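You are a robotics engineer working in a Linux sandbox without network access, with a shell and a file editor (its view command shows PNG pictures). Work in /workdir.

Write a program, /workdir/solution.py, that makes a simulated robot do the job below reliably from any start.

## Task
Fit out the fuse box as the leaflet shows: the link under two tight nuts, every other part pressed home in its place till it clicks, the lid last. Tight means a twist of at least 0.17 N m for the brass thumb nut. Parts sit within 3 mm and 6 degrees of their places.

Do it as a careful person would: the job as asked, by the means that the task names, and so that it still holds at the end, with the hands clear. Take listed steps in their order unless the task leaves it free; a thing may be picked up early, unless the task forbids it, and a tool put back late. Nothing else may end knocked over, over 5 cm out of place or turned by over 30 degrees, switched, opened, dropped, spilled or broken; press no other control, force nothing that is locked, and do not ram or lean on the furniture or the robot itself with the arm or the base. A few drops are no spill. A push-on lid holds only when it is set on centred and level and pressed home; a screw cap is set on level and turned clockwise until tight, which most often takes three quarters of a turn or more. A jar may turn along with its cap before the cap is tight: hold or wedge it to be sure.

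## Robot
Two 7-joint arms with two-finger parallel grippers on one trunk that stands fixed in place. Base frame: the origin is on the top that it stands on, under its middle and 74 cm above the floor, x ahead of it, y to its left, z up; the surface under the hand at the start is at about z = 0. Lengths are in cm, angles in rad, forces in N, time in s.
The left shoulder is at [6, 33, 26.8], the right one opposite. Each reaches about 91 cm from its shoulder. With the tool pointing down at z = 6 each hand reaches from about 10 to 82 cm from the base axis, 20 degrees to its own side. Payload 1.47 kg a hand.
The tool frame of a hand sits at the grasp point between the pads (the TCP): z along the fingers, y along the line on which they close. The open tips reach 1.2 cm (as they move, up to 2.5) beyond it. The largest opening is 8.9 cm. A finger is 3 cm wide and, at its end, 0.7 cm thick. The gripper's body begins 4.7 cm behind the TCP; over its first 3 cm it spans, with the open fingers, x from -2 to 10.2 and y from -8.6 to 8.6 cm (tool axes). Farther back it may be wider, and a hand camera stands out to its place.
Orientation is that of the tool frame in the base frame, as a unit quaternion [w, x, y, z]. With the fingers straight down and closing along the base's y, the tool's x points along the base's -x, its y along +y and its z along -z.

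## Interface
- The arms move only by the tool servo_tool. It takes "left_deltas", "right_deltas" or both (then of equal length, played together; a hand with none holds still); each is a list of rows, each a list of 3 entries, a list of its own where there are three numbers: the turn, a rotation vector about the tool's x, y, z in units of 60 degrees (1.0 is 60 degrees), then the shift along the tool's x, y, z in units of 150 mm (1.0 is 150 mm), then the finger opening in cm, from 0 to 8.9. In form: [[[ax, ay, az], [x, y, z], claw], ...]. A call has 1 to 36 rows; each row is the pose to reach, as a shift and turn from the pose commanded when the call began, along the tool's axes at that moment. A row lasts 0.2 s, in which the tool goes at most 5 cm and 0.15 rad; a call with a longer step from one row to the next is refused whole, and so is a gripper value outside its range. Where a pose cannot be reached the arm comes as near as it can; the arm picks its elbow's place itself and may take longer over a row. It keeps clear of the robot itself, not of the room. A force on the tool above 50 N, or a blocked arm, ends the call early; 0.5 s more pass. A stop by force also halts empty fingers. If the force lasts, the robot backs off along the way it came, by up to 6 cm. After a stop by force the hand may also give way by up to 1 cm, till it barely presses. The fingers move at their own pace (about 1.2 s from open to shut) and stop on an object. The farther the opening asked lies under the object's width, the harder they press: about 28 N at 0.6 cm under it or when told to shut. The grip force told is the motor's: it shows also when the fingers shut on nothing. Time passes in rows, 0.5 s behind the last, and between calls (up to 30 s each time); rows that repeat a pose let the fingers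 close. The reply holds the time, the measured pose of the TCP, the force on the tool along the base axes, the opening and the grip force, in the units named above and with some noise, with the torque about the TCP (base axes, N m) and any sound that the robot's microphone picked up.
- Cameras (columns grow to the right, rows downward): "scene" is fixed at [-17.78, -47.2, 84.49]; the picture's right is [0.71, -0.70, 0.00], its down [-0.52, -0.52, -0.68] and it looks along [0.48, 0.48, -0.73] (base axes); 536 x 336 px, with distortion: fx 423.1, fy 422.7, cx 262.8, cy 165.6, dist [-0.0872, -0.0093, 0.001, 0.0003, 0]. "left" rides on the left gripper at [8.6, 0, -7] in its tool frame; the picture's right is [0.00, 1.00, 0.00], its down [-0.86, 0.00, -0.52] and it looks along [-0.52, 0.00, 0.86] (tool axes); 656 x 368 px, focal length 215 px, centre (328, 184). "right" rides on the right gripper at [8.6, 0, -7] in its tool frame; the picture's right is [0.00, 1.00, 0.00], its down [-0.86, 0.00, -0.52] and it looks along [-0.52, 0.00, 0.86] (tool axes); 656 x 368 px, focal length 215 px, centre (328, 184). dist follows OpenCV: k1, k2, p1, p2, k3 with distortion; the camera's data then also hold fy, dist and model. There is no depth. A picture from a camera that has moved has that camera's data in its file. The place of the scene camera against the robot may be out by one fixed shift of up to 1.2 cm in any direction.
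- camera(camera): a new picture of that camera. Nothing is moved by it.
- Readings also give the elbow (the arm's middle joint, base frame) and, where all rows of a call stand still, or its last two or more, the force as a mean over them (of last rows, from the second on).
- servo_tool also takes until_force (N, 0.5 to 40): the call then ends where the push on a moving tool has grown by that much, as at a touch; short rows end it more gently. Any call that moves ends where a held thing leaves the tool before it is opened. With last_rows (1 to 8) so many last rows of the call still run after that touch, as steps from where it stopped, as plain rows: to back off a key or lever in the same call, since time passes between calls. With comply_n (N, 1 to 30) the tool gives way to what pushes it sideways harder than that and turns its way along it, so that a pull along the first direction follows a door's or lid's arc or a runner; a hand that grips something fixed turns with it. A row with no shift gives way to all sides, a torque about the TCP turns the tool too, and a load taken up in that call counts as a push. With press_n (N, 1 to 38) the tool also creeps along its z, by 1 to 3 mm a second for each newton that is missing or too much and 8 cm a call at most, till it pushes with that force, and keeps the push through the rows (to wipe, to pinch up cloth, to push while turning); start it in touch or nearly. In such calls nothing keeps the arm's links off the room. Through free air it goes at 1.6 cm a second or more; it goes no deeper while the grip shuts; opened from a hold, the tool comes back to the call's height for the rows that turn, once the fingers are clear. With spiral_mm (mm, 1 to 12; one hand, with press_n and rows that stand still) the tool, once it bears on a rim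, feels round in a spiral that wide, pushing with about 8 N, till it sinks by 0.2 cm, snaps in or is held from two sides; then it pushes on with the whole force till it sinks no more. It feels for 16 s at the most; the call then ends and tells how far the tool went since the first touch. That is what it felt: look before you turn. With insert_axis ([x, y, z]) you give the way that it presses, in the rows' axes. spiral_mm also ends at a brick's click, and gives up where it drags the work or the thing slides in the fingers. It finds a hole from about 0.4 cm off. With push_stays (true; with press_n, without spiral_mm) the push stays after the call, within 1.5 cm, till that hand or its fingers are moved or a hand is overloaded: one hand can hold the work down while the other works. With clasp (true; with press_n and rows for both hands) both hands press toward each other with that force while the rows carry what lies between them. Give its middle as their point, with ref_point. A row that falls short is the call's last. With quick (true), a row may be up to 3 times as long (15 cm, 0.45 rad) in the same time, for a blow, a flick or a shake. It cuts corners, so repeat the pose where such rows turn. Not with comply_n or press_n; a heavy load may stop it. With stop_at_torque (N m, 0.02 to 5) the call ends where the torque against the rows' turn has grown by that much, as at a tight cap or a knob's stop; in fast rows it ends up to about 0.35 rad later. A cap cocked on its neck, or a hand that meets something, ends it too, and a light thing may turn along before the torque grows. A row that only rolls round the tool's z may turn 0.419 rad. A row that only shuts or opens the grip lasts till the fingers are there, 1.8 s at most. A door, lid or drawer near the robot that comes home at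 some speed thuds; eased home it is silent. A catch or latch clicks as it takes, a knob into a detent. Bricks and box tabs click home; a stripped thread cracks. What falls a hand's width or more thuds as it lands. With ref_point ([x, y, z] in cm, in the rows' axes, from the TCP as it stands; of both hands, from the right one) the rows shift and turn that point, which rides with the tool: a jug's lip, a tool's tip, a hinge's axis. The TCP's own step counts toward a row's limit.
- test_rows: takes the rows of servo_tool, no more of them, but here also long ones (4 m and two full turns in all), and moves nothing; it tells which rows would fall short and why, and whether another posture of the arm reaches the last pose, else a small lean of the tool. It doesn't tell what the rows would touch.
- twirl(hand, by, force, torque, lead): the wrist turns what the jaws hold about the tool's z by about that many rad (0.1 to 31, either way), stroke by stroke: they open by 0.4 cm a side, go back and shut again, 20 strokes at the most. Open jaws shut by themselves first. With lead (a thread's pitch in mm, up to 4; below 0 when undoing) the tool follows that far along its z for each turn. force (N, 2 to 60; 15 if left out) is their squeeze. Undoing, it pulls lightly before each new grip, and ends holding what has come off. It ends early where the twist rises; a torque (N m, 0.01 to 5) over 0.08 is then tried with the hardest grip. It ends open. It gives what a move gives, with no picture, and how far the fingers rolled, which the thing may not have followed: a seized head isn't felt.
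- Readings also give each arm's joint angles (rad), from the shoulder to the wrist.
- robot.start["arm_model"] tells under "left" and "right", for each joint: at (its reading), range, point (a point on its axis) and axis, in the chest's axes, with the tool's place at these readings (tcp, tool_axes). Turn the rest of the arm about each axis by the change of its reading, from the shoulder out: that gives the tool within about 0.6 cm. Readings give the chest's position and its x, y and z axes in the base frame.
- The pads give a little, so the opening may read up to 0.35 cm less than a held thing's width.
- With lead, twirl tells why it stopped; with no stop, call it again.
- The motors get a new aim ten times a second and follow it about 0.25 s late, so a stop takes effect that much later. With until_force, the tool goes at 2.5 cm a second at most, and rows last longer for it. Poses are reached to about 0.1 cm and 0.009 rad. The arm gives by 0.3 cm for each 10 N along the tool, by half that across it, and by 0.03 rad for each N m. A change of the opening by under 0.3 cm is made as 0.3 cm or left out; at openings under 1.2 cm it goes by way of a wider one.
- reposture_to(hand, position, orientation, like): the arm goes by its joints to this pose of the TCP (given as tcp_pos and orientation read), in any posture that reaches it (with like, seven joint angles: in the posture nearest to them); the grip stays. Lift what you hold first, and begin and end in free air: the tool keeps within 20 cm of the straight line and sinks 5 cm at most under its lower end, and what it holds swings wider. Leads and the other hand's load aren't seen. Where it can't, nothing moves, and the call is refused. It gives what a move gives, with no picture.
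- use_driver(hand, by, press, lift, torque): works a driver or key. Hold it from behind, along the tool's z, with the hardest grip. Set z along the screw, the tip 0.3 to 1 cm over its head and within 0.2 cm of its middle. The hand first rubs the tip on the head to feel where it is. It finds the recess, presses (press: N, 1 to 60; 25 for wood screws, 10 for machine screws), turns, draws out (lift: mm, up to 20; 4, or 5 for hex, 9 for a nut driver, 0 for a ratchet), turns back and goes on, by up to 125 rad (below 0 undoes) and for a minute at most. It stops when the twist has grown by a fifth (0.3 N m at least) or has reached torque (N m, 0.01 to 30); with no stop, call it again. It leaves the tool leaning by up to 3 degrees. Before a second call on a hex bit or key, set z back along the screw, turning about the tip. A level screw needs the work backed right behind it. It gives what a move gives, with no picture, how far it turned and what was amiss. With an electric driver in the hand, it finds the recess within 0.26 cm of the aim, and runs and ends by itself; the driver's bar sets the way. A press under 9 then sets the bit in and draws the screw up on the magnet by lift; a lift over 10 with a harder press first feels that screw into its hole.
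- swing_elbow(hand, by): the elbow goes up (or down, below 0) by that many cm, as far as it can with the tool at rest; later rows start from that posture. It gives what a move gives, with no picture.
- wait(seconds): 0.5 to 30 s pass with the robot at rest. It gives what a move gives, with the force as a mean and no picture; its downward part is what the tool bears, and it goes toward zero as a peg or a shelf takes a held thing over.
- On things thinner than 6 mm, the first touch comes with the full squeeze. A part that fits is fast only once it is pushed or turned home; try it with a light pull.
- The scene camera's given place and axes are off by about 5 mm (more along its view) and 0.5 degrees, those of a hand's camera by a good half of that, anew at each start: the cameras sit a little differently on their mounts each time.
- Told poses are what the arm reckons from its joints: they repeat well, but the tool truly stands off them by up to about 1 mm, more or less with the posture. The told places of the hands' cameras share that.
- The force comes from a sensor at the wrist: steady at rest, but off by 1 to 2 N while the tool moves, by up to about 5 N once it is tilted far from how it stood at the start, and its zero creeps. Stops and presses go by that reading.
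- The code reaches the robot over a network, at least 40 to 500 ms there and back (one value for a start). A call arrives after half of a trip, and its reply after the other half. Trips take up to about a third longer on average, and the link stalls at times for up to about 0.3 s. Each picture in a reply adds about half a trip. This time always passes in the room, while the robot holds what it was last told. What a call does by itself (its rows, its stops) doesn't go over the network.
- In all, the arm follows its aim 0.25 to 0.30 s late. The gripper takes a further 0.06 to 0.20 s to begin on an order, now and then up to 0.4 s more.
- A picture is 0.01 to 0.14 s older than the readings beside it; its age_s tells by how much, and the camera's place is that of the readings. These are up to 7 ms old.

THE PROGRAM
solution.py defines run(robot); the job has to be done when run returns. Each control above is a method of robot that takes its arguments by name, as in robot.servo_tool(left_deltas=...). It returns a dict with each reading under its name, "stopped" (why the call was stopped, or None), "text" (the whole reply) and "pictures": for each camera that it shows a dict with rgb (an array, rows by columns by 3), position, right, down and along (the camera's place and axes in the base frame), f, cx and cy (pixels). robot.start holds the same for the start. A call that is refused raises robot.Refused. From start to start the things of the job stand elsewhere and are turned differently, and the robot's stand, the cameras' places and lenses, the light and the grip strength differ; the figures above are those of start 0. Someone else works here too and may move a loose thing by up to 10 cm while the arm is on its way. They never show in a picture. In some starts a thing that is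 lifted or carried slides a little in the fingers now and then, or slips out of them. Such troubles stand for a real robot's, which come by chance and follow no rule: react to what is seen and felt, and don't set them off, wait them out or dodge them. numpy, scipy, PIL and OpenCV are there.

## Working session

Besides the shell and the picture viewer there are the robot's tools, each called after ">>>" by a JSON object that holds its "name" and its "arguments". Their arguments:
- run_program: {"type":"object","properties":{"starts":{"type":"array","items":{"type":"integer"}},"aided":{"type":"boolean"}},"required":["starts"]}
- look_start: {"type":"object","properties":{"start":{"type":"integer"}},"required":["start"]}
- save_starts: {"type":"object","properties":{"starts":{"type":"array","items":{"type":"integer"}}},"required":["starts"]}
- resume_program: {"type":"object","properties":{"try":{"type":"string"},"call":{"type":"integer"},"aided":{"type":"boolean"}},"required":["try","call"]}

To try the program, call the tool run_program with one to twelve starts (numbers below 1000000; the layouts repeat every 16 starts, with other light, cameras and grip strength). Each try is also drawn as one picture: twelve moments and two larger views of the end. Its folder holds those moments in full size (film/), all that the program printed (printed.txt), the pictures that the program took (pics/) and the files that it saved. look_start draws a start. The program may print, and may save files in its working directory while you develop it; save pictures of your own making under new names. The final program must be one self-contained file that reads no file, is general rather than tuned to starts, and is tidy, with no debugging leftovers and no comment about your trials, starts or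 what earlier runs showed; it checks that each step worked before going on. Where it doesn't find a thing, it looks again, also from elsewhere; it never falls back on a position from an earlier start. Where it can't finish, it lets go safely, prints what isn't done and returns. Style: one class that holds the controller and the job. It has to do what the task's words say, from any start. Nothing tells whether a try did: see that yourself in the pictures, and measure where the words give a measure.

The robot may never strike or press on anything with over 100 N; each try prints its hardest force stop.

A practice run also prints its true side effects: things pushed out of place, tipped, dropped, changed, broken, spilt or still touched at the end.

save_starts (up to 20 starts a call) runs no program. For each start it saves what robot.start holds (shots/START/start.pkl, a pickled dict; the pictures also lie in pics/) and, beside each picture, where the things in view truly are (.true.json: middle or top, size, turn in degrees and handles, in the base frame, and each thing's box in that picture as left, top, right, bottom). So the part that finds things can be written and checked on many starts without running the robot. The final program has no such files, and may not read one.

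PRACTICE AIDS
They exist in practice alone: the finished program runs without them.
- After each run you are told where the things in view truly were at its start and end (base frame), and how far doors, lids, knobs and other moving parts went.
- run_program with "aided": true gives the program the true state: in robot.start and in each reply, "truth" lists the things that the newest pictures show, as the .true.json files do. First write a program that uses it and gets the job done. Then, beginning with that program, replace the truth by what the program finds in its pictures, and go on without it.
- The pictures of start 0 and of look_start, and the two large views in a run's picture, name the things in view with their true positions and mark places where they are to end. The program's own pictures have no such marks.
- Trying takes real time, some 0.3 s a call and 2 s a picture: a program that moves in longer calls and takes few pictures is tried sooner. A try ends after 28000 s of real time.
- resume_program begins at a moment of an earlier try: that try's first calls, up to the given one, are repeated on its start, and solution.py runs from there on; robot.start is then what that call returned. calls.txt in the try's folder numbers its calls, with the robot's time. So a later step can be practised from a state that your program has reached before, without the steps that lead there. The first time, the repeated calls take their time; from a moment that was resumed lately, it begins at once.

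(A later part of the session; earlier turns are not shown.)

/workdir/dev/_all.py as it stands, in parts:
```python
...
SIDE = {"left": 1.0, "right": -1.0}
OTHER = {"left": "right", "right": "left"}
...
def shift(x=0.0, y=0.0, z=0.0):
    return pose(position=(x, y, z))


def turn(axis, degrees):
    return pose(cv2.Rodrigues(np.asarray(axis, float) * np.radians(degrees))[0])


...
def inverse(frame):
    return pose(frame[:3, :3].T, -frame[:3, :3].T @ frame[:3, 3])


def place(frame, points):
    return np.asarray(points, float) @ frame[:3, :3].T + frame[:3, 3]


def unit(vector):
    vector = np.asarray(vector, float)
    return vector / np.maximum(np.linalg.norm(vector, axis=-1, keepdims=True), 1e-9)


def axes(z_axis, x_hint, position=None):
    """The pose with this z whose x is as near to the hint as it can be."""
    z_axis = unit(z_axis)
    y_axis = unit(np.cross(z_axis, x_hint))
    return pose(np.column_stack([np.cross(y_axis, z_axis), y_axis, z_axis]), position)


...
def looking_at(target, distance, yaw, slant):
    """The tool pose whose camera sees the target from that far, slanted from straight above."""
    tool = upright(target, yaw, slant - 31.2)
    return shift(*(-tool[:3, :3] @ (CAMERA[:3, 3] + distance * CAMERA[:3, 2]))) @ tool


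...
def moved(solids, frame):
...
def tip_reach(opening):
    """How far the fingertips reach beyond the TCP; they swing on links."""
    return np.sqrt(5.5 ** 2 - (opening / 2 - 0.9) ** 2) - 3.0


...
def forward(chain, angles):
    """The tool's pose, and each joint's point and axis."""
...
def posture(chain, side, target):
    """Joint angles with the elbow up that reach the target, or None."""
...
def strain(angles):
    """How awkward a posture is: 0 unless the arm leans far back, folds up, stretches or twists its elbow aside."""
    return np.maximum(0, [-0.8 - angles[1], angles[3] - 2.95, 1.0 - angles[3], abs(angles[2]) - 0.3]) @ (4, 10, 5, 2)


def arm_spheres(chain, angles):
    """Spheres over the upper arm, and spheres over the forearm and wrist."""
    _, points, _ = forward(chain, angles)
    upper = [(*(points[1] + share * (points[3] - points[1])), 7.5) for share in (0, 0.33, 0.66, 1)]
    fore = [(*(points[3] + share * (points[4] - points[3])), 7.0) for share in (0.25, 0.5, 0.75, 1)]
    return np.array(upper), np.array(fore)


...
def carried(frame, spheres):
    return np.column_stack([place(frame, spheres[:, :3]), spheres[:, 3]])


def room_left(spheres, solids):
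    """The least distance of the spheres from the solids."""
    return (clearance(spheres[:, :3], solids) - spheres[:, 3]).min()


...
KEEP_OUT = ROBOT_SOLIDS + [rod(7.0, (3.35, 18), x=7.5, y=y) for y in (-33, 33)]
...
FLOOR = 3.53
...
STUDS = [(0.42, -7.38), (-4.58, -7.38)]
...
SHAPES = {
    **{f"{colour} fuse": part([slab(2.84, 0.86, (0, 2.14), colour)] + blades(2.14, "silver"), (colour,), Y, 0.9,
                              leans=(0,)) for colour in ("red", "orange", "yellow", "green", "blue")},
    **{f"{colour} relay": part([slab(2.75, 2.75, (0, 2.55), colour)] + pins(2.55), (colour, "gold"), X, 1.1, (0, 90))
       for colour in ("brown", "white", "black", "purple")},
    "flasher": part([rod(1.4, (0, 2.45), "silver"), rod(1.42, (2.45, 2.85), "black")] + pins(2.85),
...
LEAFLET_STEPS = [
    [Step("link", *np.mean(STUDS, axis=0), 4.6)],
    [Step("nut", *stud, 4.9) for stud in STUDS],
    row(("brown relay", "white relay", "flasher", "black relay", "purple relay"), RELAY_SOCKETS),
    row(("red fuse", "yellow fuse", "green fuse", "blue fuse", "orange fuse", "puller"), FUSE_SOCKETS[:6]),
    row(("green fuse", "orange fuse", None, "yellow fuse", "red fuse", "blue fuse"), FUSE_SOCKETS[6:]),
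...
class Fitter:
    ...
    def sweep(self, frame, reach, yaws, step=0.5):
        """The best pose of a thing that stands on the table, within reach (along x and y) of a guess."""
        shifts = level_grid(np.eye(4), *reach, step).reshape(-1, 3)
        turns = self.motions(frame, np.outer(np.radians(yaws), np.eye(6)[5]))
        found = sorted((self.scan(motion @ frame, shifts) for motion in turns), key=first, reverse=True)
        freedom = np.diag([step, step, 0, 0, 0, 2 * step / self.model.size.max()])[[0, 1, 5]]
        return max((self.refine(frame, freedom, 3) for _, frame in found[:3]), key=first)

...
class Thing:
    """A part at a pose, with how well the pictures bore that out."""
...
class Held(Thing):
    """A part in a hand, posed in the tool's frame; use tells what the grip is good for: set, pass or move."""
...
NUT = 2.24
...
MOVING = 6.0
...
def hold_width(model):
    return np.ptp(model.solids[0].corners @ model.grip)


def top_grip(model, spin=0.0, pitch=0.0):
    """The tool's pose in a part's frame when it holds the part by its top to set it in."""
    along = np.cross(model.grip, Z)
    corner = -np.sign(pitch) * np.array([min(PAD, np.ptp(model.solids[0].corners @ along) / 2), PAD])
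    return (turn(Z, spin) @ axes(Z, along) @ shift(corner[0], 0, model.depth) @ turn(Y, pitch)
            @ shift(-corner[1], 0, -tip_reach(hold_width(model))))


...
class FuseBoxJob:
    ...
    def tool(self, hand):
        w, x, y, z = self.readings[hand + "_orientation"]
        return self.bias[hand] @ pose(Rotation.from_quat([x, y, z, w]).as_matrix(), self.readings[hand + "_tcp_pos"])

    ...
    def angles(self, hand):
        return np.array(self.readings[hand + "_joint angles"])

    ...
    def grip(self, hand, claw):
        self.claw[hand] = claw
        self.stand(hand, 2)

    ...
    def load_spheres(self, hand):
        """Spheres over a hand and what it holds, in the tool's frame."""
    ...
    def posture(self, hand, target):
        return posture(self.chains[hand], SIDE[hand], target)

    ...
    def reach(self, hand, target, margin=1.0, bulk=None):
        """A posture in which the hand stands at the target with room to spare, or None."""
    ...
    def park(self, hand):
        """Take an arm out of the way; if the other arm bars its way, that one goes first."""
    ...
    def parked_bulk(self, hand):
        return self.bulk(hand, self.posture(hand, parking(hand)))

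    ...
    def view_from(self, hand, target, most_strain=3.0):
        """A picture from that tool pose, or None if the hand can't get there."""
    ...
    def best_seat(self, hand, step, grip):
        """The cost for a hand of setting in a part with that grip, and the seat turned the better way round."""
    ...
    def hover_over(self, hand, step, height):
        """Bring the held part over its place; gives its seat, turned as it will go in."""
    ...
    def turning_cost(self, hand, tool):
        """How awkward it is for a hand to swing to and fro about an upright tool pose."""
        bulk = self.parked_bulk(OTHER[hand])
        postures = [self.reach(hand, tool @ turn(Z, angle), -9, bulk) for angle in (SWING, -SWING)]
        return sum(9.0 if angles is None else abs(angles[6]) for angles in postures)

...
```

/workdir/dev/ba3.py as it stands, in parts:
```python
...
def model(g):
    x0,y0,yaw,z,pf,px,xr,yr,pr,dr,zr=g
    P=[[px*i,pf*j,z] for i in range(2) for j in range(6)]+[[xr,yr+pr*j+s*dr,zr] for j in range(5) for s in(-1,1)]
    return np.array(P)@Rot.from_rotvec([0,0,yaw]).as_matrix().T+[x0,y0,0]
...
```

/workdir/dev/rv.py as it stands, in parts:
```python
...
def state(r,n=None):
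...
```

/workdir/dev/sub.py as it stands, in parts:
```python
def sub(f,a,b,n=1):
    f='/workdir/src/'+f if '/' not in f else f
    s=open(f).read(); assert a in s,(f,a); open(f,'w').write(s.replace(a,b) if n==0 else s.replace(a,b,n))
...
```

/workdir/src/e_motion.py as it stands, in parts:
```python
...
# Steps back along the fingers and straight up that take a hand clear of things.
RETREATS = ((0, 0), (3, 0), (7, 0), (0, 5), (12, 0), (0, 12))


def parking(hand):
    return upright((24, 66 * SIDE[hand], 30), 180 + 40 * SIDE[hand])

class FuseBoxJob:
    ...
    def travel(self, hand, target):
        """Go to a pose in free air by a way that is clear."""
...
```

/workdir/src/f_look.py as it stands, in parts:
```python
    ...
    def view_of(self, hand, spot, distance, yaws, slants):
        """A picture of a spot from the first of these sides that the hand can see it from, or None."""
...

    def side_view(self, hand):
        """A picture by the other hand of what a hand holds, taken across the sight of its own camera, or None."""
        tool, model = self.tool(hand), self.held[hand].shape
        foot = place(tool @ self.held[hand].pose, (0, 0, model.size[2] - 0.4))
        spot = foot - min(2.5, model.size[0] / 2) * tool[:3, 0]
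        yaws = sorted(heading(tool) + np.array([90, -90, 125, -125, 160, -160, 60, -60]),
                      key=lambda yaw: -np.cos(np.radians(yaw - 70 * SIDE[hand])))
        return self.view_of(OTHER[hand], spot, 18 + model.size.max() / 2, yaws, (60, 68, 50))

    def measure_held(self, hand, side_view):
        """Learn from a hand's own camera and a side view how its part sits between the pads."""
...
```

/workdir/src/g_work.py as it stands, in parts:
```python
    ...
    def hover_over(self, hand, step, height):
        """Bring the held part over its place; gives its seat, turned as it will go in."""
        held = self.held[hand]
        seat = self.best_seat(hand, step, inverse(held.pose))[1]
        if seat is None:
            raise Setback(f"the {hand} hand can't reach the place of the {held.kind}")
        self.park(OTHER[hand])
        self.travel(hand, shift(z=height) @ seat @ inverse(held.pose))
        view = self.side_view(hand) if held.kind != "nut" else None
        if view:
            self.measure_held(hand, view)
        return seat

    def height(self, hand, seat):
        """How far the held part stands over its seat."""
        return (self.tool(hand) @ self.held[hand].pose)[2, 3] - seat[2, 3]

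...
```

```bash
cd /workdir && cat > dev/sweep.py <<'EOF'
# ./py dev/sweep.py x,y x,y ... : the setting moves for a box that stands elsewhere (kinematics only)
from rv import *
from multiprocessing import Pool
np.set_printoptions(precision=1,suppress=True,linewidth=200)
def setup(x,y):
    j=state('050_start119',100); j.note=lambda *a:0; j.bias={h:np.eye(4) for h in HANDS}
    d=shift(x-j.box[0,3],y-j.box[1,3]); j.box=d@j.box; j.fixtures=moved(j.fixtures,d); j.markings=moved(j.markings,d)
    for r in j.racks: r.pose=d@r.pose
    j.loose=[]; j.seated=[]; j.failed_grasps=[]; j.held=dict.fromkeys(HANDS); j.aim=dict.fromkeys(HANDS); j.claw={h:8.9 for h in HANDS}
    j.trail={h:[(j.tool(h),j.angles(h))] for h in HANDS}; j.bumps=[]
    j.picture=lambda h: SimpleNamespace(hand=h)
    return j
def trial(a):
    x,y=map(float,a.split(',')); j=setup(x,y); t0=time.time(); out=[]
    seen=[]; j.measure_held=lambda *a: seen.append(1)
    cal=[]
    for hand in HANDS:
        j.park(OTHER[hand]); n=0
        for yaw, slant, distance in ((0, 20, 27), (0, 25, 18), (90, 25, 18), (180, 25, 18), (270, 20, 19),(180, 8, 22)):
            n+=j.view_from(hand, j.box @ looking_at((0, 0, FLOOR), distance, yaw * SIDE[hand], slant)) is not None
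        cal.append(n)
    steps=[s for g in LEAFLET_STEPS for s in g]
    for i,step in enumerate(steps):
        m=SHAPES[step.kind]; s=''
        for hand in HANDS if i in (0,1,2,3,7,8,13,14,18,19) else ():
            cost=j.best_seat(hand,step,top_grip(m))[0]
            if cost>=MOVING: s+=f' {hand[0]}-'; continue
            try:
                for h in HANDS: j.park(h)
                j.grip(hand,hold_width(m)); j.held[hand]=Held(step.kind,inverse(top_grip(m)),hold_width(m),'set'); seen.clear()
                j.hover_over(hand,step,5.0 if step.kind=='lid' else 3.0)
                s+=f' {hand[0]}{cost:.1f}'+('' if seen or step.kind=='nut' else '(BLIND)')
                if step.kind=='nut':
                    top=(j.box@step.seat)[:3,3]; away=unit(top-place(j.box,(*np.mean(STUDS,axis=0),top[2])))
                    s+='/t%.0f'%min(j.turning_cost(hand,shift(*top)@axes(-Z,sg*away,away+tip_reach(NUT)*Z)) for sg in(1,-1))
            except Setback as e: s+=f' {hand[0]}:FAIL({e})'
            j.held[hand]=None
        if s: out.append(step.kind.split()[0]+s)
        j.seated.append(Thing(step.kind,j.box@step.seat))
    return f'{a} cal{cal} '+' |'.join(out)+f' {time.time()-t0:.0f}s'
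if __name__=='__main__':
    with Pool(3) as p:
        for r in p.imap(trial,sys.argv[1:]): print(r,flush=True)
EOF
timeout 570 ./py dev/sweep.py 35,23 35,-27 25,8 25,-17 25,23 30,-27 35,33 35,-37 40,3 40,23 20,3 25,-27 2>&1 | cut -c1-420
```

```text
35,23 cal[6, 6] link l0.1 r0.1 |nut l0.1/t1 r0.1/t2 |nut l0.1/t1 r0.1/t2 |brown l0.2(BLIND) r- |purple l0.1 r0.1 |red l0.0 r1.2 |puller l0.0 r0.1 |green l0.6 r0.1 |blue l0.0 r0.1 |lid l0.1 r0.0 41s
35,-27 cal[5, 6] link l- r0.0 |nut l- r0.0/t1 |nut l1.8/t2 r0.6/t1 |brown l0.1 r0.1 |purple l- r0.2 |red l0.1 r0.0 |puller l0.3 r0.0 |green l0.1 r0.1 |blue l0.1 r0.6 |lid l0.0 r0.1(BLIND) 48s
25,8 cal[6, 6] link l0.1 r0.1 |nut l0.1/t2 r0.1/t2 |nut l0.1/t2 r0.1/t2 |brown l0.1 r0.0 |purple l0.1 r0.1 |red l0.5 r0.1 |puller l0.1 r0.1 |green l1.9 r0.1 |blue l0.1 r0.1 |lid l0.1 r0.0 51s
25,-17 cal[5, 6] link l- r- |nut l0.1/t2 r2.0/t1 |nut l- r- |brown l0.1 r0.1 |purple l0.0 r0.6 |red l0.1 r0.1 |puller l0.1 r1.1 |green l0.1 r0.1 |blue l0.1 r- |lid l0.0 r0.3 42s
25,23 cal[4, 4] link l0.8 r0.1 |nut l0.1/t1 r0.1/t2 |nut l1.3/t2 r0.1/t3 |brown l1.0 r0.0 |purple l0.1 r0.0 |red l- r- |puller l1.0 r0.1 |green l- r- |blue l4.8 r0.1 |lid l1.3 r0.0 69s
30,-27 cal[5, 5] link l1.0 r1.5 |nut l1.8/t2 r0.6/t1 |nut l- r4.7/t2 |brown l0.1 r0.1 |purple l- r0.2 |red l0.1 r0.1 |puller l0.1 r0.6 |green l0.1 r0.7 |blue l- r4.6 |lid l0.0 r0.4 31s
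35,33 cal[5, 2] link l0.0 r0.1 |nut l0.0/t1 r0.1/t2 |nut l0.3/t1 r0.1/t2 |brown l0.1 r- |purple l0.1 r0.1 |red l0.0 r- |puller l0.0 r0.1 |green l0.2 r- |blue l0.6 r0.1 |lid l0.2(BLIND) r- 30s
35,-37 cal[0, 5] link l- r0.0 |nut l- r0.0/t1 |nut l- r0.0/t1 |brown l0.8(BLIND) r0.1(BLIND) |purple l- r0.1 |red l0.1 r0.0 |puller l- r0.0 |green l0.1 r0.5 |blue l- r0.3 |lid l- r0.1 21s
40,3 cal[6, 6] link l0.1 r0.1 |nut l0.1/t2 r0.1/t1 |nut l0.1/t2 r0.1/t2 |brown l0.1 r0.1 |purple l0.1 r0.1 |red l0.1 r0.1 |puller l0.1 r0.1 |green l0.1 r0.1 |blue l0.1 r0.1 |lid l0.1 r0.1 16s
40,23 cal[6, 6] link l0.0 r0.1 |nut l0.0/t1 r0.1/t2 |nut l0.1/t1 r0.1/t2 |brown l0.2 r- |purple l0.1 r0.1 |red l0.0 r- |puller l0.0 r0.1 |green l0.0 r1.3 |blue l0.0 r0.1 |lid l0.1 r0.1 18s
20,3 cal[6, 6] link l0.1 r0.1 |nut l0.1/t2 r0.1/t2 |nut l0.1/t3 r0.1/t3 |brown l0.1 r0.0 |purple l0.0 r0.1 |red l0.4 r0.1 |puller l0.1 r0.1 |green l1.2 r0.1 |blue l0.1 r0.1 |lid l0.0 r0.0 43s
25,-27 cal[1, 4] link l- r- |nut l- r4.7/t1 |nut l- r- |brown l0.0 r0.1 |purple l- r1.0 |red l0.1 r0.8 |puller l- r4.8 |green l0.1 r3.0 |blue l- r- |lid l0.0 r3.1 25s
MOCK short left 0.054179563941621545
```

```bash
cd /workdir && timeout 570 ./py dev/sweep.py 35,-32 35,28 30,-22 30,-17 30,18 30,23 25,-7 25,-2 25,13 25,18 40,-27 40,-17 45,3 35,-22 35,18 2>&1 | cut -c1-300; grep -n "def locate_box" -A32 src/*.py | cut -d- -f3- | cut -c1-130
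```

```text
35,-32 cal[2, 5] link l- r0.0 |nut l- r0.0/t1 |nut l- r0.4/t1 |brown l0.1 r0.1 |purple l- r0.1 |red l0.1 r0.0 |puller l- r0.0 |green l0.1 r0.1 |blue l- r0.6 |lid l:FAIL(there is no clear way for the left arm) r0.2(BLIND) 18s
35,28 cal[5, 5] link l0.0 r0.1 |nut l0.0/t1 r0.1/t2 |nut l0.0/t1 r0.1/t2 |brown l0.1 r- |purple l0.1 r0.1 |red l0.0 r- |puller l0.0 r0.1 |green l0.6 r- |blue l0.2 r0.1 |lid l0.1(BLIND) r0.0 48s
30,-22 cal[5, 5] link l0.1 r- |nut l0.1/t2 r0.5/t1 |nut l- r4.2/t1 |brown l0.1 r0.1 |purple l0.0 r0.1(BLIND) |red l0.1 r0.1 |puller l0.1 r0.3 |green l0.1 r0.1 |blue l0.1 r2.5 |lid l0.0 r0.1 41s
30,-17 cal[6, 6] link l0.1 r1.0 |nut l0.1/t2 r0.2/t1 |nut l0.1/t3 r2.0/t1 |brown l0.1 r0.1 |purple l0.0 r0.1 |red l0.1 r0.1 |puller l0.1 r0.0 |green l0.1 r0.1 |blue l0.1 r1.1 |lid l0.0 r0.1 50s
30,18 cal[6, 6] link l0.1 r0.1 |nut l0.1/t1 r0.1/t2 |nut l0.1/t2 r0.1/t2 |brown l0.1 r0.0 |purple l0.1 r0.1 |red l0.5 r0.1 |puller l0.1 r0.1 |green l3.4 r0.1 |blue l0.1 r0.1 |lid l0.1 r0.0 43s
30,23 cal[5, 5] link l0.1 r0.1 |nut l0.1/t1 r0.1/t2 |nut l0.1/t2 r0.1/t2 |brown l0.2(BLIND) r0.5(BLIND) |purple l0.1 r0.1 |red l0.7 r0.1 |puller l0.0 r0.1 |green l4.9 r- |blue l1.0 r0.1 |lid l0.1 r0.0 31s
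25,-7 cal[6, 6] link l0.1 r0.5 |nut l0.1/t2 r0.1/t1 |nut l0.1/t3 r1.0/t2 |brown l0.1 r0.1 |purple l0.0 r0.1 |red l0.1 r0.1 |puller l0.1 r0.1 |green l0.1 r0.1 |blue l0.1 r0.1 |lid l0.0 r0.1 60s
25,-2 cal[6, 6] link l0.1 r0.1 |nut l0.1/t2 r0.1/t2 |nut l0.1/t3 r0.1/t2 |brown l0.1 r0.1 |purple l0.1 r0.1 |red l0.1 r0.1 |puller l0.1 r0.1 |green l0.1 r0.1 |blue l0.1 r0.1 |lid l0.0 r0.1 131s
25,13 cal[6, 6] link l0.1 r0.1 |nut l0.1/t2 r0.1/t2 |nut l0.1/t2 r0.1/t2 |brown l0.1 r0.0 |purple l0.1 r0.1 |red l1.3 r0.1 |puller l0.1 r0.1 |green l- r- |blue l0.1 r0.1 |lid l0.1 r0.0 67s
25,18 cal[5, 5] link l0.1 r0.1 |nut l0.1/t2 r0.1/t2 |nut l0.1/t2 r0.1/t3 |brown l0.7 r0.0 |purple l0.1 r0.1 |red l3.7 r0.1 |puller l0.1 r0.1 |green l- r- |blue l1.1 r0.1 |lid l0.5 r0.0 55s
40,-27 cal[4, 6] link l- r0.0 |nut l- r0.0/t1 |nut l- r0.0/t1 |brown l0.1 r0.1 |purple l- r0.2 |red l0.1 r0.0 |puller l- r0.0 |green l0.1 r0.0 |blue l0.3 r0.0 |lid l0.1 r0.1 14s
40,-17 cal[6, 6] link l0.1 r0.0 |nut l0.1/t2 r0.0/t1 |nut l0.1/t2 r0.0/t1 |brown l0.1 r0.1 |purple l0.3 r0.1 |red l0.1 r0.1 |puller l0.1 r0.0 |green l0.1 r0.1 |blue l0.1 r0.0 |lid l0.1 r0.1 15s
45,3 cal[6, 6] link l0.1 r0.1 |nut l0.1/t1 r0.1/t1 |nut l0.1/t2 r0.1/t1 |brown l0.1 r0.1 |purple l0.1 r0.1 |red l0.0 r0.1 |puller l0.1 r0.1 |green l0.1 r0.1 |blue l0.1 r0.1 |lid l0.1 r0.1 13s
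35,-22 cal[6, 6] link l0.1 r0.0 |nut l0.1/t2 r0.0/t1 |nut l0.1/t2 r0.5/t1 |brown l0.1 r0.1 |purple l1.5(BLIND) r0.1(BLIND) |red l0.1 r0.1 |puller l0.1 r0.0 |green l0.1 r0.1 |blue l0.1 r0.3 |lid l0.0 r0.1 29s
35,18 cal[6, 6] link l0.1 r0.1 |nut l0.1/t1 r0.1/t2 |nut l0.1/t2 r0.1/t2 |brown l0.1 r0.1 |purple l0.1 r0.1 |red l0.0 r0.1 |puller l0.1 r0.1 |green l0.4 r0.1 |blue l0.1 r0.1 |lid l0.1 r0.1 23s
MOCK short left 0.06607510778429525
MOCK short left 0.05634247693294501
MOCK short right 0.005528577033581952
MOCK short right 0.005541993156331599
src/c_views.py:98:def locate_box(views):
    """The rough pose of the box, from its gold slots on a dark ground; None if it isn't seen."""
    def dark(view):
        return (cv2.blur(tone(view)[..., 2], (7, 7)) < 0.5).astype(np.float32)

    def gold(view):
        return np.clip(tone(view) @ np.float32([0.5, 0.5, -1]), 0, 0.25) * dark(view)

    step = 0.2
    grid = level_grid(shift(38, 0, FLOOR), 32, 60, step)
    darkness, glint = (cv2.GaussianBlur(mosaic(views, grid, map(feature, views)), (0, 0), 1.0)
                       for feature in (dark, gold))
    best = (0.85, None)
    for yaw in np.arange(-30, 30.1, 1.5):
        local = level_grid(turn(Z, -yaw), 12, 15, step)
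        bars = np.min([slot_distance(local - slot[:3], slot[3]) for slot in SLOTS], axis=0)
        plate = (np.abs(local[..., 0]) < 8.2) & (np.abs(local[..., 1]) < 11.4)
        match = (correlate(glint, cv2.GaussianBlur((bars < 0.1).astype(np.float32), (0, 0), 1.5), 0.005)
                 + correlate(darkness, plate.astype(float), 0.1))
        row, column = np.unravel_index(match.argmax(), match.shape)
        if match.max() > best[0]:
            x, y, _ = grid[row + plate.shape[0] // 2, column + plate.shape[1] // 2]
            best = (match.max(), shift(x, y) @ turn(Z, yaw))
    return best[1]


def measure_slots(view, box, reach):
    """The slots that the view shows clearly within reach of their expected places, and their pixels."""
    step = 0.04
    image = np.sqrt(view.rgb[..., :2].astype(np.float32).sum(2))
    matches = []
    for slot in SLOTS:
        pattern = np.exp(-(slot_distance(level_grid(np.eye(4), 1.6, 0.52, step), slot[3]) / 0.12) ** 2)
```

```bash
cd /workdir && cat > dev/p13.py <<'EOF'
from sweep import *
np.set_printoptions(precision=2)
steps=[s for g in LEAFLET_STEPS for s in g]
for (x,y),i in (((25,13),14),((25,18),14),((25,-17),0),((25,-17),2),((25,8),14),((25,-12),0),((25,-12),2)):
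    j=setup(x,y); step=steps[i]; m=SHAPES[step.kind]
    for hand in HANDS:
        bulk=j.parked_bulk(OTHER[hand])
        for spin in (0,180):
            tool=j.box@step.seat@turn(Z,spin)@top_grip(m); s=''
            for up in (0,5):
                a=j.posture(hand,shift(z=up)@tool)
                if a is None: s+=' ik'; continue
                upper,fore=arm_spheres(j.chains[hand],a); outer=np.vstack([carried(forward(j.chains[hand],a)[0],j.load_spheres(hand)),fore])
                A=np.vstack([outer[outer[:,3]>0],upper]); D=np.linalg.norm(A[:,None,:3]-bulk[None,:,:3],axis=2)-A[:,None,3]-bulk[None,:,3]-2
                k=np.unravel_index(D.argmin(),D.shape)
                s+=f' keep{room_left(outer,KEEP_OUT):.1f} other{D.min():.1f} {A[k[0]]}~{bulk[k[1]]} str{strain(a):.1f}'+(f' q{a}' if up==0 else '')
            print((x,y),step.kind,tool[:2,3],hand,'camx',tool[:2,0],s[:230])
EOF
./py dev/p13.py
```

```text
(25, 13) green fuse [20.5 21.8] left camx [-1. -0.]  keep1.3 other36.7 [20.52 14.56 14.16  1.8 ]~[  6.  -33.   26.8  10.8] str7.6 q[ 1.62 -1.87 -1.29  3.08 -1.31  1.89 -1.59] keep2.5 other35.7 [20.52 14.56 19.16  1.8 ]~[  6.  -33.   26.8  10.8] str3.5
(25, 13) green fuse [20.5 21.8] left camx [1. 0.]  keep1.3 other36.7 [20.52 14.56 14.16  1.8 ]~[  6.  -33.   26.8  10.8] str7.5 q[ 1.61 -1.87 -1.29  3.08 -1.31  1.88  1.55] keep4.4 other35.7 [20.52 14.56 19.16  1.8 ]~[  6.  -33.   26.8  10.8] str3.5
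(25, 13) green fuse [20.5 21.8] right camx [-1. -0.]  keep2.5 other0.8 [20.5  21.8  32.34  5.  ]~[ 5.19 31.52 36.48 10.8 ] str0.0 q[ 1.31  0.51  0.    1.82 -0.    0.82 -1.83] keep2.5 other-1.2 [11.3  21.79 20.34  2.4 ]~[ 6.  33.  26.8 10.8] str0.0
(25, 13) green fuse [20.5 21.8] right camx [1. 0.]  keep3.8 other0.8 [20.5  21.8  32.34  5.  ]~[ 5.19 31.52 36.48 10.8 ] str0.0 q[ 1.31  0.51 -0.    1.82 -0.    0.82  1.31] keep3.4 other-0.1 [15.3  21.8  22.84  2.4 ]~[ 6.  33.  26.8 10.8] str0.0
(25, 18) green fuse [20.5 26.8] left camx [-1. -0.]  ik keep-0.0 other40.5 [20.51 19.57 19.16  1.8 ]~[  6.  -33.   26.8  10.8] str6.3
(25, 18) green fuse [20.5 26.8] left camx [1. 0.]  ik keep2.5 other40.5 [20.51 19.57 19.16  1.8 ]~[  6.  -33.   26.8  10.8] str6.3
(25, 18) green fuse [20.5 26.8] right camx [-1. -0.]  keep-2.0 other-1.5 [20.5  26.8  27.34  4.5 ]~[ 6.  33.  26.8 10.8] str0.0 q[ 1.33  0.66 -0.    1.57 -0.    0.91 -1.81] keep-0.1 other-4.8 [11.3  26.79 20.34  2.4 ]~[ 6.  33.  26.8 10.8] str0.0
(25, 18) green fuse [20.5 26.8] right camx [1. 0.]  keep0.7 other-1.5 [20.5  26.8  27.34  4.5 ]~[ 6.  33.  26.8 10.8] str0.0 q[ 1.33  0.66 -0.    1.57 -0.    0.91  1.33] keep2.4 other-3.3 [15.3  26.8  22.84  2.4 ]~[ 6.  33.  26.8 10.8] str0.0
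(25, -17) link [ 22.92 -24.38] left camx [-1. -0.]  keep1.4 other1.0 [ 13.72 -24.38  15.51   2.4 ]~[  6.  -33.   26.8  10.8] str0.0 q[ 1.28  0.6  -0.    1.66 -0.    0.88 -1.86] keep1.4 other-2.0 [ 13.72 -24.38  20.51   2.4 ]~[  6.  -33.   26.8  10.8] str0.0
(25, -17) link [ 22.92 -24.38] left camx [1. 0.]  keep4.0 other1.7 [ 22.92 -24.38  27.51   4.5 ]~[  6.  -33.   26.8  10.8] str0.0 q[ 1.28  0.6  -0.    1.66 -0.    0.88  1.28] keep4.0 other-0.2 [ 17.72 -24.38  23.01   2.4 ]~[  6.  -33.   26.8  10.8] str0.0
(25, -17) link [ 22.92 -24.38] right camx [-1. -0.]  keep1.4 other32.1 [ -1.64 -19.71  31.67   7.  ]~[ 5.19 31.52 36.48 10.8 ] str5.8 q[-0.39 -1.49  1.18  3.08  1.17  1.52  2.81] keep1.4 other38.1 [ 15.54 -26.02  37.22   7.  ]~[ 4.39 30.05 46.16 10.8 ] str2.4
(25, -17) link [ 22.92 -24.38] right camx [1. 0.]  keep4.1 other32.1 [ -1.63 -19.72  31.73   7.  ]~[ 5.19 31.52 36.48 10.8 ] str5.8 q[-0.39 -1.49  1.18  3.08  1.17  1.51 -0.33] ik
(25, -17) nut [ 20.42 -24.38] left camx [-1. -0.]  keep-0.0 other-0.6 [ 20.42 -24.38  33.02   5.  ]~[  5.2  -31.53  36.48  10.8 ] str0.0 q[ 1.32  0.57 -0.    1.69 -0.    0.88 -1.82] keep0.6 other-3.6 [ 11.22 -24.39  21.02   2.4 ]~[  6.  -33.   26.8  10.8] str0.0
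(25, -17) nut [ 20.42 -24.38] left camx [1. 0.]  keep2.2 other-0.6 [ 20.42 -24.38  33.02   5.  ]~[  5.2  -31.53  36.48  10.8 ] str0.0 q[ 1.32  0.57 -0.    1.69 -0.    0.88  1.32] keep3.1 other-2.2 [ 15.22 -24.38  23.52   2.4 ]~[  6.  -33.   26.8  10.8] str0.0
(25, -17) nut [ 20.42 -24.38] right camx [-1. -0.]  ik keep0.6 other33.6 [  4.47 -22.34  35.69   7.  ]~[ 4.39 30.05 46.16 10.8 ] str5.3
(25, -17) nut [ 20.42 -24.38] right camx [1. 0.]  ik keep3.1 other35.5 [ 12.87 -23.96  37.72   7.  ]~[ 4.39 30.05 46.16 10.8 ] str4.6
(25, 8) green fuse [20.5 16.8] left camx [-1. -0.]  keep7.0 other32.1 [20.52  9.55 14.15  1.8 ]~[  6.  -33.   26.8  10.8] str1.8 q[ 1.23 -0.72 -0.55  3.08 -0.52  0.78 -1.96] keep7.1 other31.0 [20.5   9.57 19.14  1.8 ]~[  6.  -33.   26.8  10.8] str0.9
(25, 8) green fuse [20.5 16.8] left camx [1. 0.]  keep7.0 other32.1 [20.52  9.55 14.15  1.8 ]~[  6.  -33.   26.8  10.8] str1.8 q[ 1.23 -0.72 -0.55  3.08 -0.51  0.78  1.18] keep7.1 other31.0 [20.5   9.57 19.14  1.8 ]~[  6.  -33.   26.8  10.8] str0.9
(25, 8) green fuse [20.5 16.8] right camx [-1. -0.]  keep3.3 other3.8 [20.49 21.8  23.84  2.  ]~[ 6.  33.  26.8 10.8] str0.0 q[ 1.29  0.37  0.    2.03 -0.    0.74 -1.85] keep3.3 other3.0 [11.3  16.79 20.34  2.4 ]~[ 6.  33.  26.8 10.8] str0.0
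(25, 8) green fuse [20.5 16.8] right camx [1. 0.]  keep3.4 other3.8 [20.49 21.8  23.84  2.  ]~[ 6.  33.  26.8 10.8] str0.0 q[ 1.29  0.37 -0.    2.03 -0.    0.74  1.29] keep3.3 other3.5 [20.5  16.8  37.34  5.  ]~[ 5.19 31.52 36.48 10.8 ] str0.0
(25, -12) link [ 22.92 -19.38] left camx [-1. -0.]  keep4.7 other4.1 [ 22.92 -19.38  32.51   5.  ]~[  5.2  -31.53  36.48  10.8 ] str0.0 q[ 1.26  0.46 -0.    1.89 -0.    0.79 -1.88] keep4.3 other1.7 [ 13.72 -19.38  20.51   2.4 ]~[  6.  -33.   26.8  10.8] str0.0
(25, -12) link [ 22.92 -19.38] left camx [1. 0.]  keep4.7 other4.1 [ 22.92 -19.38  32.51   5.  ]~[  5.2  -31.53  36.48  10.8 ] str0.0 q[ 1.26  0.46 -0.    1.89 -0.    0.79  1.26] keep4.3 other3.2 [ 17.72 -19.38  23.01   2.4 ]~[  6.  -33.   26.8  10.8] str0.0
(25, -12) link [ 22.92 -19.38] right camx [-1. -0.]  keep5.5 other34.9 [ 15.82 -21.93  32.21   7.  ]~[ 5.19 31.52 36.48 10.8 ] str1.7 q[ 0.3  -0.73  0.53  3.08  0.5   0.78 -2.79] keep5.5 other34.2 [ 22.92 -12.16  19.31   1.8 ]~[ 6.  33.  26.8 10.8] str0.9
(25, -12) link [ 22.92 -19.38] right camx [1. 0.]  keep7.2 other34.9 [ 15.84 -21.95  32.21   7.  ]~[ 5.19 31.52 36.48 10.8 ] str1.7 q[ 0.3  -0.73  0.53  3.08  0.49  0.78  0.35] keep7.7 other34.2 [ 22.92 -12.16  19.31   1.8 ]~[ 6.  33.  26.8 10.8] str0.9
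(25, -12) nut [ 20.42 -19.38] left camx [-1. -0.]  keep3.5 other2.0 [ 20.42 -19.38  33.02   5.  ]~[  5.2  -31.53  36.48  10.8 ] str0.0 q[ 1.3   0.43 -0.    1.92 -0.    0.79 -1.84] keep3.1 other0.5 [ 11.22 -19.39  21.02   2.4 ]~[  6.  -33.   26.8  10.8] str0.0
(25, -12) nut [ 20.42 -19.38] left camx [1. 0.]  keep3.5 other2.0 [ 20.42 -19.38  33.02   5.  ]~[  5.2  -31.53  36.48  10.8 ] str0.0 q[ 1.3   0.43 -0.    1.92 -0.    0.79  1.3 ] keep3.1 other1.6 [ 15.22 -19.38  23.52   2.4 ]~[  6.  -33.   26.8  10.8] str0.0
(25, -12) nut [ 20.42 -19.38] right camx [-1. -0.]  ik keep4.8 other33.3 [ 20.42 -12.16  19.82   1.8 ]~[ 6.  33.  26.8 10.8] str1.8
(25, -12) nut [ 20.42 -19.38] right camx [1. 0.]  keep5.7 other32.6 [ 12.91 -20.14  32.72   7.  ]~[ 5.19 31.52 36.48 10.8 ] str4.0 q[ 0.05 -1.15  0.97  3.08  0.95  1.18  0.1 ] keep5.6 other33.3 [ 20.42 -12.16  19.82   1.8 ]~[ 6.  33.  26.8 10.8] str1.8
```

```bash
cd /workdir && sed -n '/def hand_over/,/def best_seat/p' src/g_work.py; sed -n '/^def measure_slots/,$p' src/c_views.py
```

```text
    def hand_over(self, giver):
        taker, held = OTHER[giver], self.held[giver]
        self.park(taker)
        frame, grip = self.meeting(giver)
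        self.travel(giver, frame @ inverse(held.pose))
        self.grip(taker, hold_width(held.shape) + 1.3)
        self.travel(taker, frame @ grip @ shift(z=-9))
        self.measure_held(giver, self.picture(taker))
        if gap(frame, self.tool(giver) @ held.pose)[1] > 20:
            raise Setback(f"the {held.kind} sits turned in the {giver} hand")
        frame = self.tool(giver) @ held.pose
        self.move(taker, frame @ grip @ shift(z=-2.5), 2.0)
        self.move(taker, frame @ grip, 0.5, until_force=6)
        self.take(taker, Thing(held.kind, frame), grip, hold_width(held.shape), "set")
        self.let_go(giver, 1.2, 6)

    # ---- setting parts in

    def best_seat(self, hand, step, grip):
def measure_slots(view, box, reach):
    """The slots that the view shows clearly within reach of their expected places, and their pixels."""
    step = 0.04
    image = np.sqrt(view.rgb[..., :2].astype(np.float32).sum(2))
    matches = []
    for slot in SLOTS:
        pattern = np.exp(-(slot_distance(level_grid(np.eye(4), 1.6, 0.52, step), slot[3]) / 0.12) ** 2)
        grid = level_grid(box @ shift(*slot[:3]), 1.6 + reach, 0.52 + reach, step)
        matches.append(correlate(lookup(image, project(view, grid)), pattern, 0.1))
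    offsets = level_grid(np.eye(4), reach, reach, step)
    common = offsets.reshape(-1, 3)[cv2.GaussianBlur(np.sum(np.maximum(matches, 0), axis=0), (0, 0), 2).argmax()]
    near = np.abs(offsets - common).max(2) < 0.35
    found, pixels = [], []
    for slot, match in zip(SLOTS, matches):
        peak = np.max(match * near)
        if peak > 0.55:
            weights = np.maximum(match - 0.9 * peak, 0) * near
            offset = np.tensordot(weights, offsets, 2) / weights.sum()
            found.append(slot[:3])
            pixels.append(project(view, place(box, slot[:3] + offset)))
    return np.reshape(found, (-1, 3)), np.reshape(pixels, (-1, 2))


def solve_mounts(views, sightings, box):
    """The box's pose, and for each hand its camera's error and the bias of its told place."""
    spread = np.r_[np.tile([0.3, 0.3, 0.5, 0.007, 0.007, 0.007, 0.06, 0.06, 0.06], 2), 2, 2, 0.05, 0.1,
                   np.tile([0.025, 0.025, 0.02, 0.0007, 0.0007, 0.0007], len(views))]

    def unpack(scaled):
        values = scaled * spread
        mounts = {hand: nudge(values[9 * i:9 * i + 6]) for i, hand in enumerate(HANDS)}
        biases = {hand: shift(*values[9 * i + 6:9 * i + 9]) for i, hand in enumerate(HANDS)}
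        return box @ nudge([*values[18:21], 0, 0, values[21]]), mounts, biases, values[22:].reshape(-1, 6)

    def misses(scaled):
        frame, mounts, biases, wobbles = unpack(scaled)
        rows = [scaled]
        for view, (slots, pixels), wobble in zip(views, sightings, wobbles):
            view.frame = biases[view.hand] @ view.told @ mounts[view.hand] @ nudge(wobble)
            rows.append((project(view, place(frame, slots)) - pixels).ravel() / 0.4)
        return np.concatenate(rows)

    solution = least_squares(misses, np.zeros(len(spread)), loss="soft_l1", max_nfev=25).x
    miss = np.median(np.abs(misses(solution)[len(spread):])) * 0.4
    return (*unpack(solution)[:3], miss)
```

```bash
cd /workdir && cat > dev/p14.py <<'EOF'
from sweep import *
for (x,y),hand in (((35,-32),'left'),((35,-37),'left'),((35,-42),'left'),((35,33),'right'),((35,43),'right'),((25,-27),'left')):
    j=setup(x,y); bulk=j.parked_bulk(OTHER[hand]); print((x,y),hand)
    for slant,dist in ((20,19),(8,22),(-10,22),(-22,22),(-35,22),(40,21),(50,22)):
        s=''
        for yaw in range(0,360,30):
            a=j.reach(hand,j.box@looking_at((0,0,FLOOR),dist,yaw*SIDE[hand],slant),1.0,bulk)
            if a is not None and strain(a)<3: s+=f' {yaw}({strain(a):.1f})'
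        print('   ',slant,dist,s)
EOF
./py dev/p14.py
```

```text
(35, -32) left
    20 19  30(1.4) 60(0.0) 90(0.0) 120(0.0) 150(0.0) 180(0.2)
    8 22  30(1.8) 60(0.0) 90(0.0) 120(0.0) 150(0.0)
    -10 22  60(0.0) 90(0.0) 120(0.0)
    -22 22  60(0.0) 90(0.0) 120(0.0)
    -35 22  60(0.0) 90(0.0) 120(0.0)
    40 21  0(0.0) 210(1.6) 240(0.0) 270(0.0) 300(0.0) 330(0.0)
    50 22  210(1.8) 240(0.0) 270(0.0) 300(0.0) 330(0.0)
(35, -37) left
    20 19  90(1.3) 120(1.0) 150(2.3)
    8 22  60(0.4) 90(0.0) 120(0.0) 150(0.0)
    -10 22  60(0.0) 90(0.0) 120(0.0)
    -22 22  60(0.0) 90(0.0) 120(0.0)
    -35 22  60(0.0) 90(0.0) 120(0.0)
    40 21  240(2.2) 270(0.0) 300(0.0) 330(0.7)
    50 22  240(0.0) 270(0.0) 300(0.0)
(35, -42) left
    20 19 
    8 22  90(0.6) 120(0.2)
    -10 22  60(0.0) 90(0.0) 120(0.0)
    -22 22  60(0.0) 90(0.0)
    -35 22  60(0.0) 90(0.0) 120(0.0)
    40 21 
    50 22  270(0.0) 300(0.0)
(35, 33) right
    20 19  60(0.1) 90(0.0) 120(0.0) 150(0.0) 180(0.8)
    8 22  60(0.0) 90(0.0) 120(0.0) 150(0.0)
    -10 22  60(0.0) 90(0.0) 120(0.0)
    -22 22  60(0.0) 90(0.0) 120(0.0)
    -35 22  60(0.0) 90(0.0) 120(0.0)
    40 21  0(0.4) 240(0.0) 270(0.0) 300(0.0) 330(0.0)
    50 22  240(0.0) 270(0.0) 300(0.0) 330(0.0)
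(35, 43) right
    20 19 
    8 22  90(1.3) 120(0.8)
    -10 22  60(0.5) 90(0.0) 120(0.0)
    -22 22  60(0.0) 90(0.0)
    -35 22  60(0.0) 90(0.0) 120(0.0)
    40 21 
    50 22  270(0.0) 300(0.0)
(25, -27) left
    20 19  60(0.0) 90(0.0) 300(0.0) 330(0.0)
    8 22  0(0.0) 30(0.0) 60(0.0) 90(0.0)
    -10 22  30(0.0) 60(0.0) 90(0.0) 120(0.0)
    -22 22  30(0.0) 60(0.0) 90(0.0) 120(0.0)
    -35 22  60(0.0) 90(0.0)
    40 21  120(1.6) 150(0.3) 180(0.0) 210(0.0) 240(0.0) 270(0.0)
    50 22  180(0.2) 210(0.0) 240(0.0) 270(0.0)
```

```bash
cd /workdir && ./py - <<'EOF'
from sub import *
sub('src/f_look.py','''            for yaw, slant, distance in ((0, 20, 27), (0, 25, 18), (90, 25, 18), (180, 25, 18), (270, 20, 19),
                                         (180, 8, 22)):
                view = self.view_from(hand, self.box @ looking_at((0, 0, FLOOR), distance, yaw * SIDE[hand], slant))
                views += [view] if view else []
''','''            looks = (self.view_from(hand, self.box @ looking_at((0, 0, FLOOR), distance, yaw * SIDE[hand], slant))
                     for yaw, slant, distance in BOX_VIEWS)
            views += itertools.islice(filter(None, looks), 6)
''')
sub('src/e_motion.py','''(12, 0), (0, 12))
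''','''(12, 0), (0, 12))
# Yaw, slant and distance of the looks at the box that calibrate a camera; the second row reaches farther.
BOX_VIEWS = ((0, 20, 27), (0, 25, 18), (90, 25, 18), (180, 25, 18), (270, 20, 19), (180, 8, 22),
             (90, 8, 22), (120, -10, 22), (60, -22, 20), (270, 45, 21), (300, 50, 22))
''')
sub('src/g_work.py','''        self.travel(hand, shift(z=height) @ seat @ inverse(held.pose))
        view = self.side_view(hand) if held.kind != "nut" else None
        if view:
            self.measure_held(hand, view)
        return seat
''','''        self.travel(hand, shift(z=height) @ seat @ inverse(held.pose))
        if held.kind != "nut" and not self.look_at_held(hand):
            with contextlib.suppress(NoWay):
                self.travel(hand, shift(0, -10 * np.sign(seat[1, 3]), 4) @ self.tool(hand))
                self.look_at_held(hand)
            self.park(OTHER[hand])
            self.travel(hand, shift(z=height) @ seat @ inverse(held.pose))
        return seat
''')
sub('src/f_look.py','''    def side_view(self, hand):
        """A picture by the other hand of what a hand holds, taken across the sight of its own camera, or None."""
''','''    def look_at_held(self, hand):
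        """Let the other hand look at what a hand holds, across the sight of its own camera; tells whether it could."""
''')
sub('src/f_look.py','''        return self.view_of(OTHER[hand], spot, 18 + model.size.max() / 2, yaws, (60, 68, 50))
''','''        view = self.view_of(OTHER[hand], spot, 18 + model.size.max() / 2, yaws, (60, 68, 50))
        if view:
            self.measure_held(hand, view)
        return view is not None
''')
sub('dev/sweep.py','''((0, 20, 27), (0, 25, 18), (90, 25, 18), (180, 25, 18), (270, 20, 19),(180, 8, 22))''','BOX_VIEWS')
EOF
grep -n side_view src/*.py; ./mk; timeout 570 ./py dev/sweep.py 35,23 35,-27 35,33 35,-37 35,-32 35,28 30,-22 30,23 35,-22 2>&1 | cut -c1-300
```

```text
src/f_look.py:200:    def measure_held(self, hand, side_view):
src/f_look.py:203:        views = [self.picture(hand), side_view]
2393 solution.py
35,23 cal[11, 11] link l0.1 r0.1 |nut l0.1/t1 r0.1/t2 |nut l0.1/t1 r0.1/t2 |brown l0.2 r- |purple l0.1 r0.1 |red l0.0 r1.2 |puller l0.0 r0.1 |green l0.6 r0.1 |blue l0.0 r0.1 |lid l0.1 r0.0 40s
35,-27 cal[10, 11] link l- r0.0 |nut l- r0.0/t1 |nut l1.8/t2 r0.6/t1 |brown l0.1 r0.1 |purple l- r0.2 |red l0.1 r0.0 |puller l0.3 r0.0 |green l0.1 r0.1 |blue l0.1 r0.6 |lid l0.0 r0.1 44s
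35,33 cal[10, 7] link l0.0 r0.1 |nut l0.0/t1 r0.1/t2 |nut l0.3/t1 r0.1/t2 |brown l0.1 r- |purple l0.1 r0.1 |red l0.0 r- |puller l0.0 r0.1 |green l0.2 r- |blue l0.6 r0.1 |lid l0.2 r- 28s
35,-37 cal[5, 10] link l- r0.0 |nut l- r0.0/t1 |nut l- r0.0/t1 |brown l0.8 r0.1 |purple l- r0.1 |red l0.1 r0.0 |puller l- r0.0 |green l0.1 r0.5 |blue l- r0.3 |lid l- r0.1 21s
35,-32 cal[7, 10] link l- r0.0 |nut l- r0.0/t1 |nut l- r0.4/t1 |brown l0.1 r0.1 |purple l- r0.1 |red l0.1 r0.0 |puller l- r0.0 |green l0.1 r0.1 |blue l- r0.6 |lid l:FAIL(there is no clear way for the left arm) r0.2 17s
35,28 cal[10, 10] link l0.0 r0.1 |nut l0.0/t1 r0.1/t2 |nut l0.0/t1 r0.1/t2 |brown l0.1 r- |purple l0.1 r0.1 |red l0.0 r- |puller l0.0 r0.1 |green l0.6 r- |blue l0.2 r0.1 |lid l0.1 r0.0 41s
30,-22 cal[10, 8] link l0.1 r- |nut l0.1/t2 r0.5/t1 |nut l- r4.2/t1 |brown l0.1 r0.1 |purple l0.0 r0.1 |red l0.1 r0.1 |puller l0.1 r0.3 |green l0.1 r0.1 |blue l0.1 r2.5 |lid l0.0 r0.1 39s
30,23 cal[8, 10] link l0.1 r0.1 |nut l0.1/t1 r0.1/t2 |nut l0.1/t2 r0.1/t2 |brown l0.2 r0.5 |purple l0.1 r0.1 |red l0.7 r0.1 |puller l0.0 r0.1 |green l4.9 r- |blue l1.0 r0.1 |lid l0.1 r0.0 32s
35,-22 cal[11, 11] link l0.1 r0.0 |nut l0.1/t2 r0.0/t1 |nut l0.1/t2 r0.5/t1 |brown l0.1 r0.1 |purple l1.5 r0.1 |red l0.1 r0.1 |puller l0.1 r0.0 |green l0.1 r0.1 |blue l0.1 r0.3 |lid l0.0 r0.1 21s
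```

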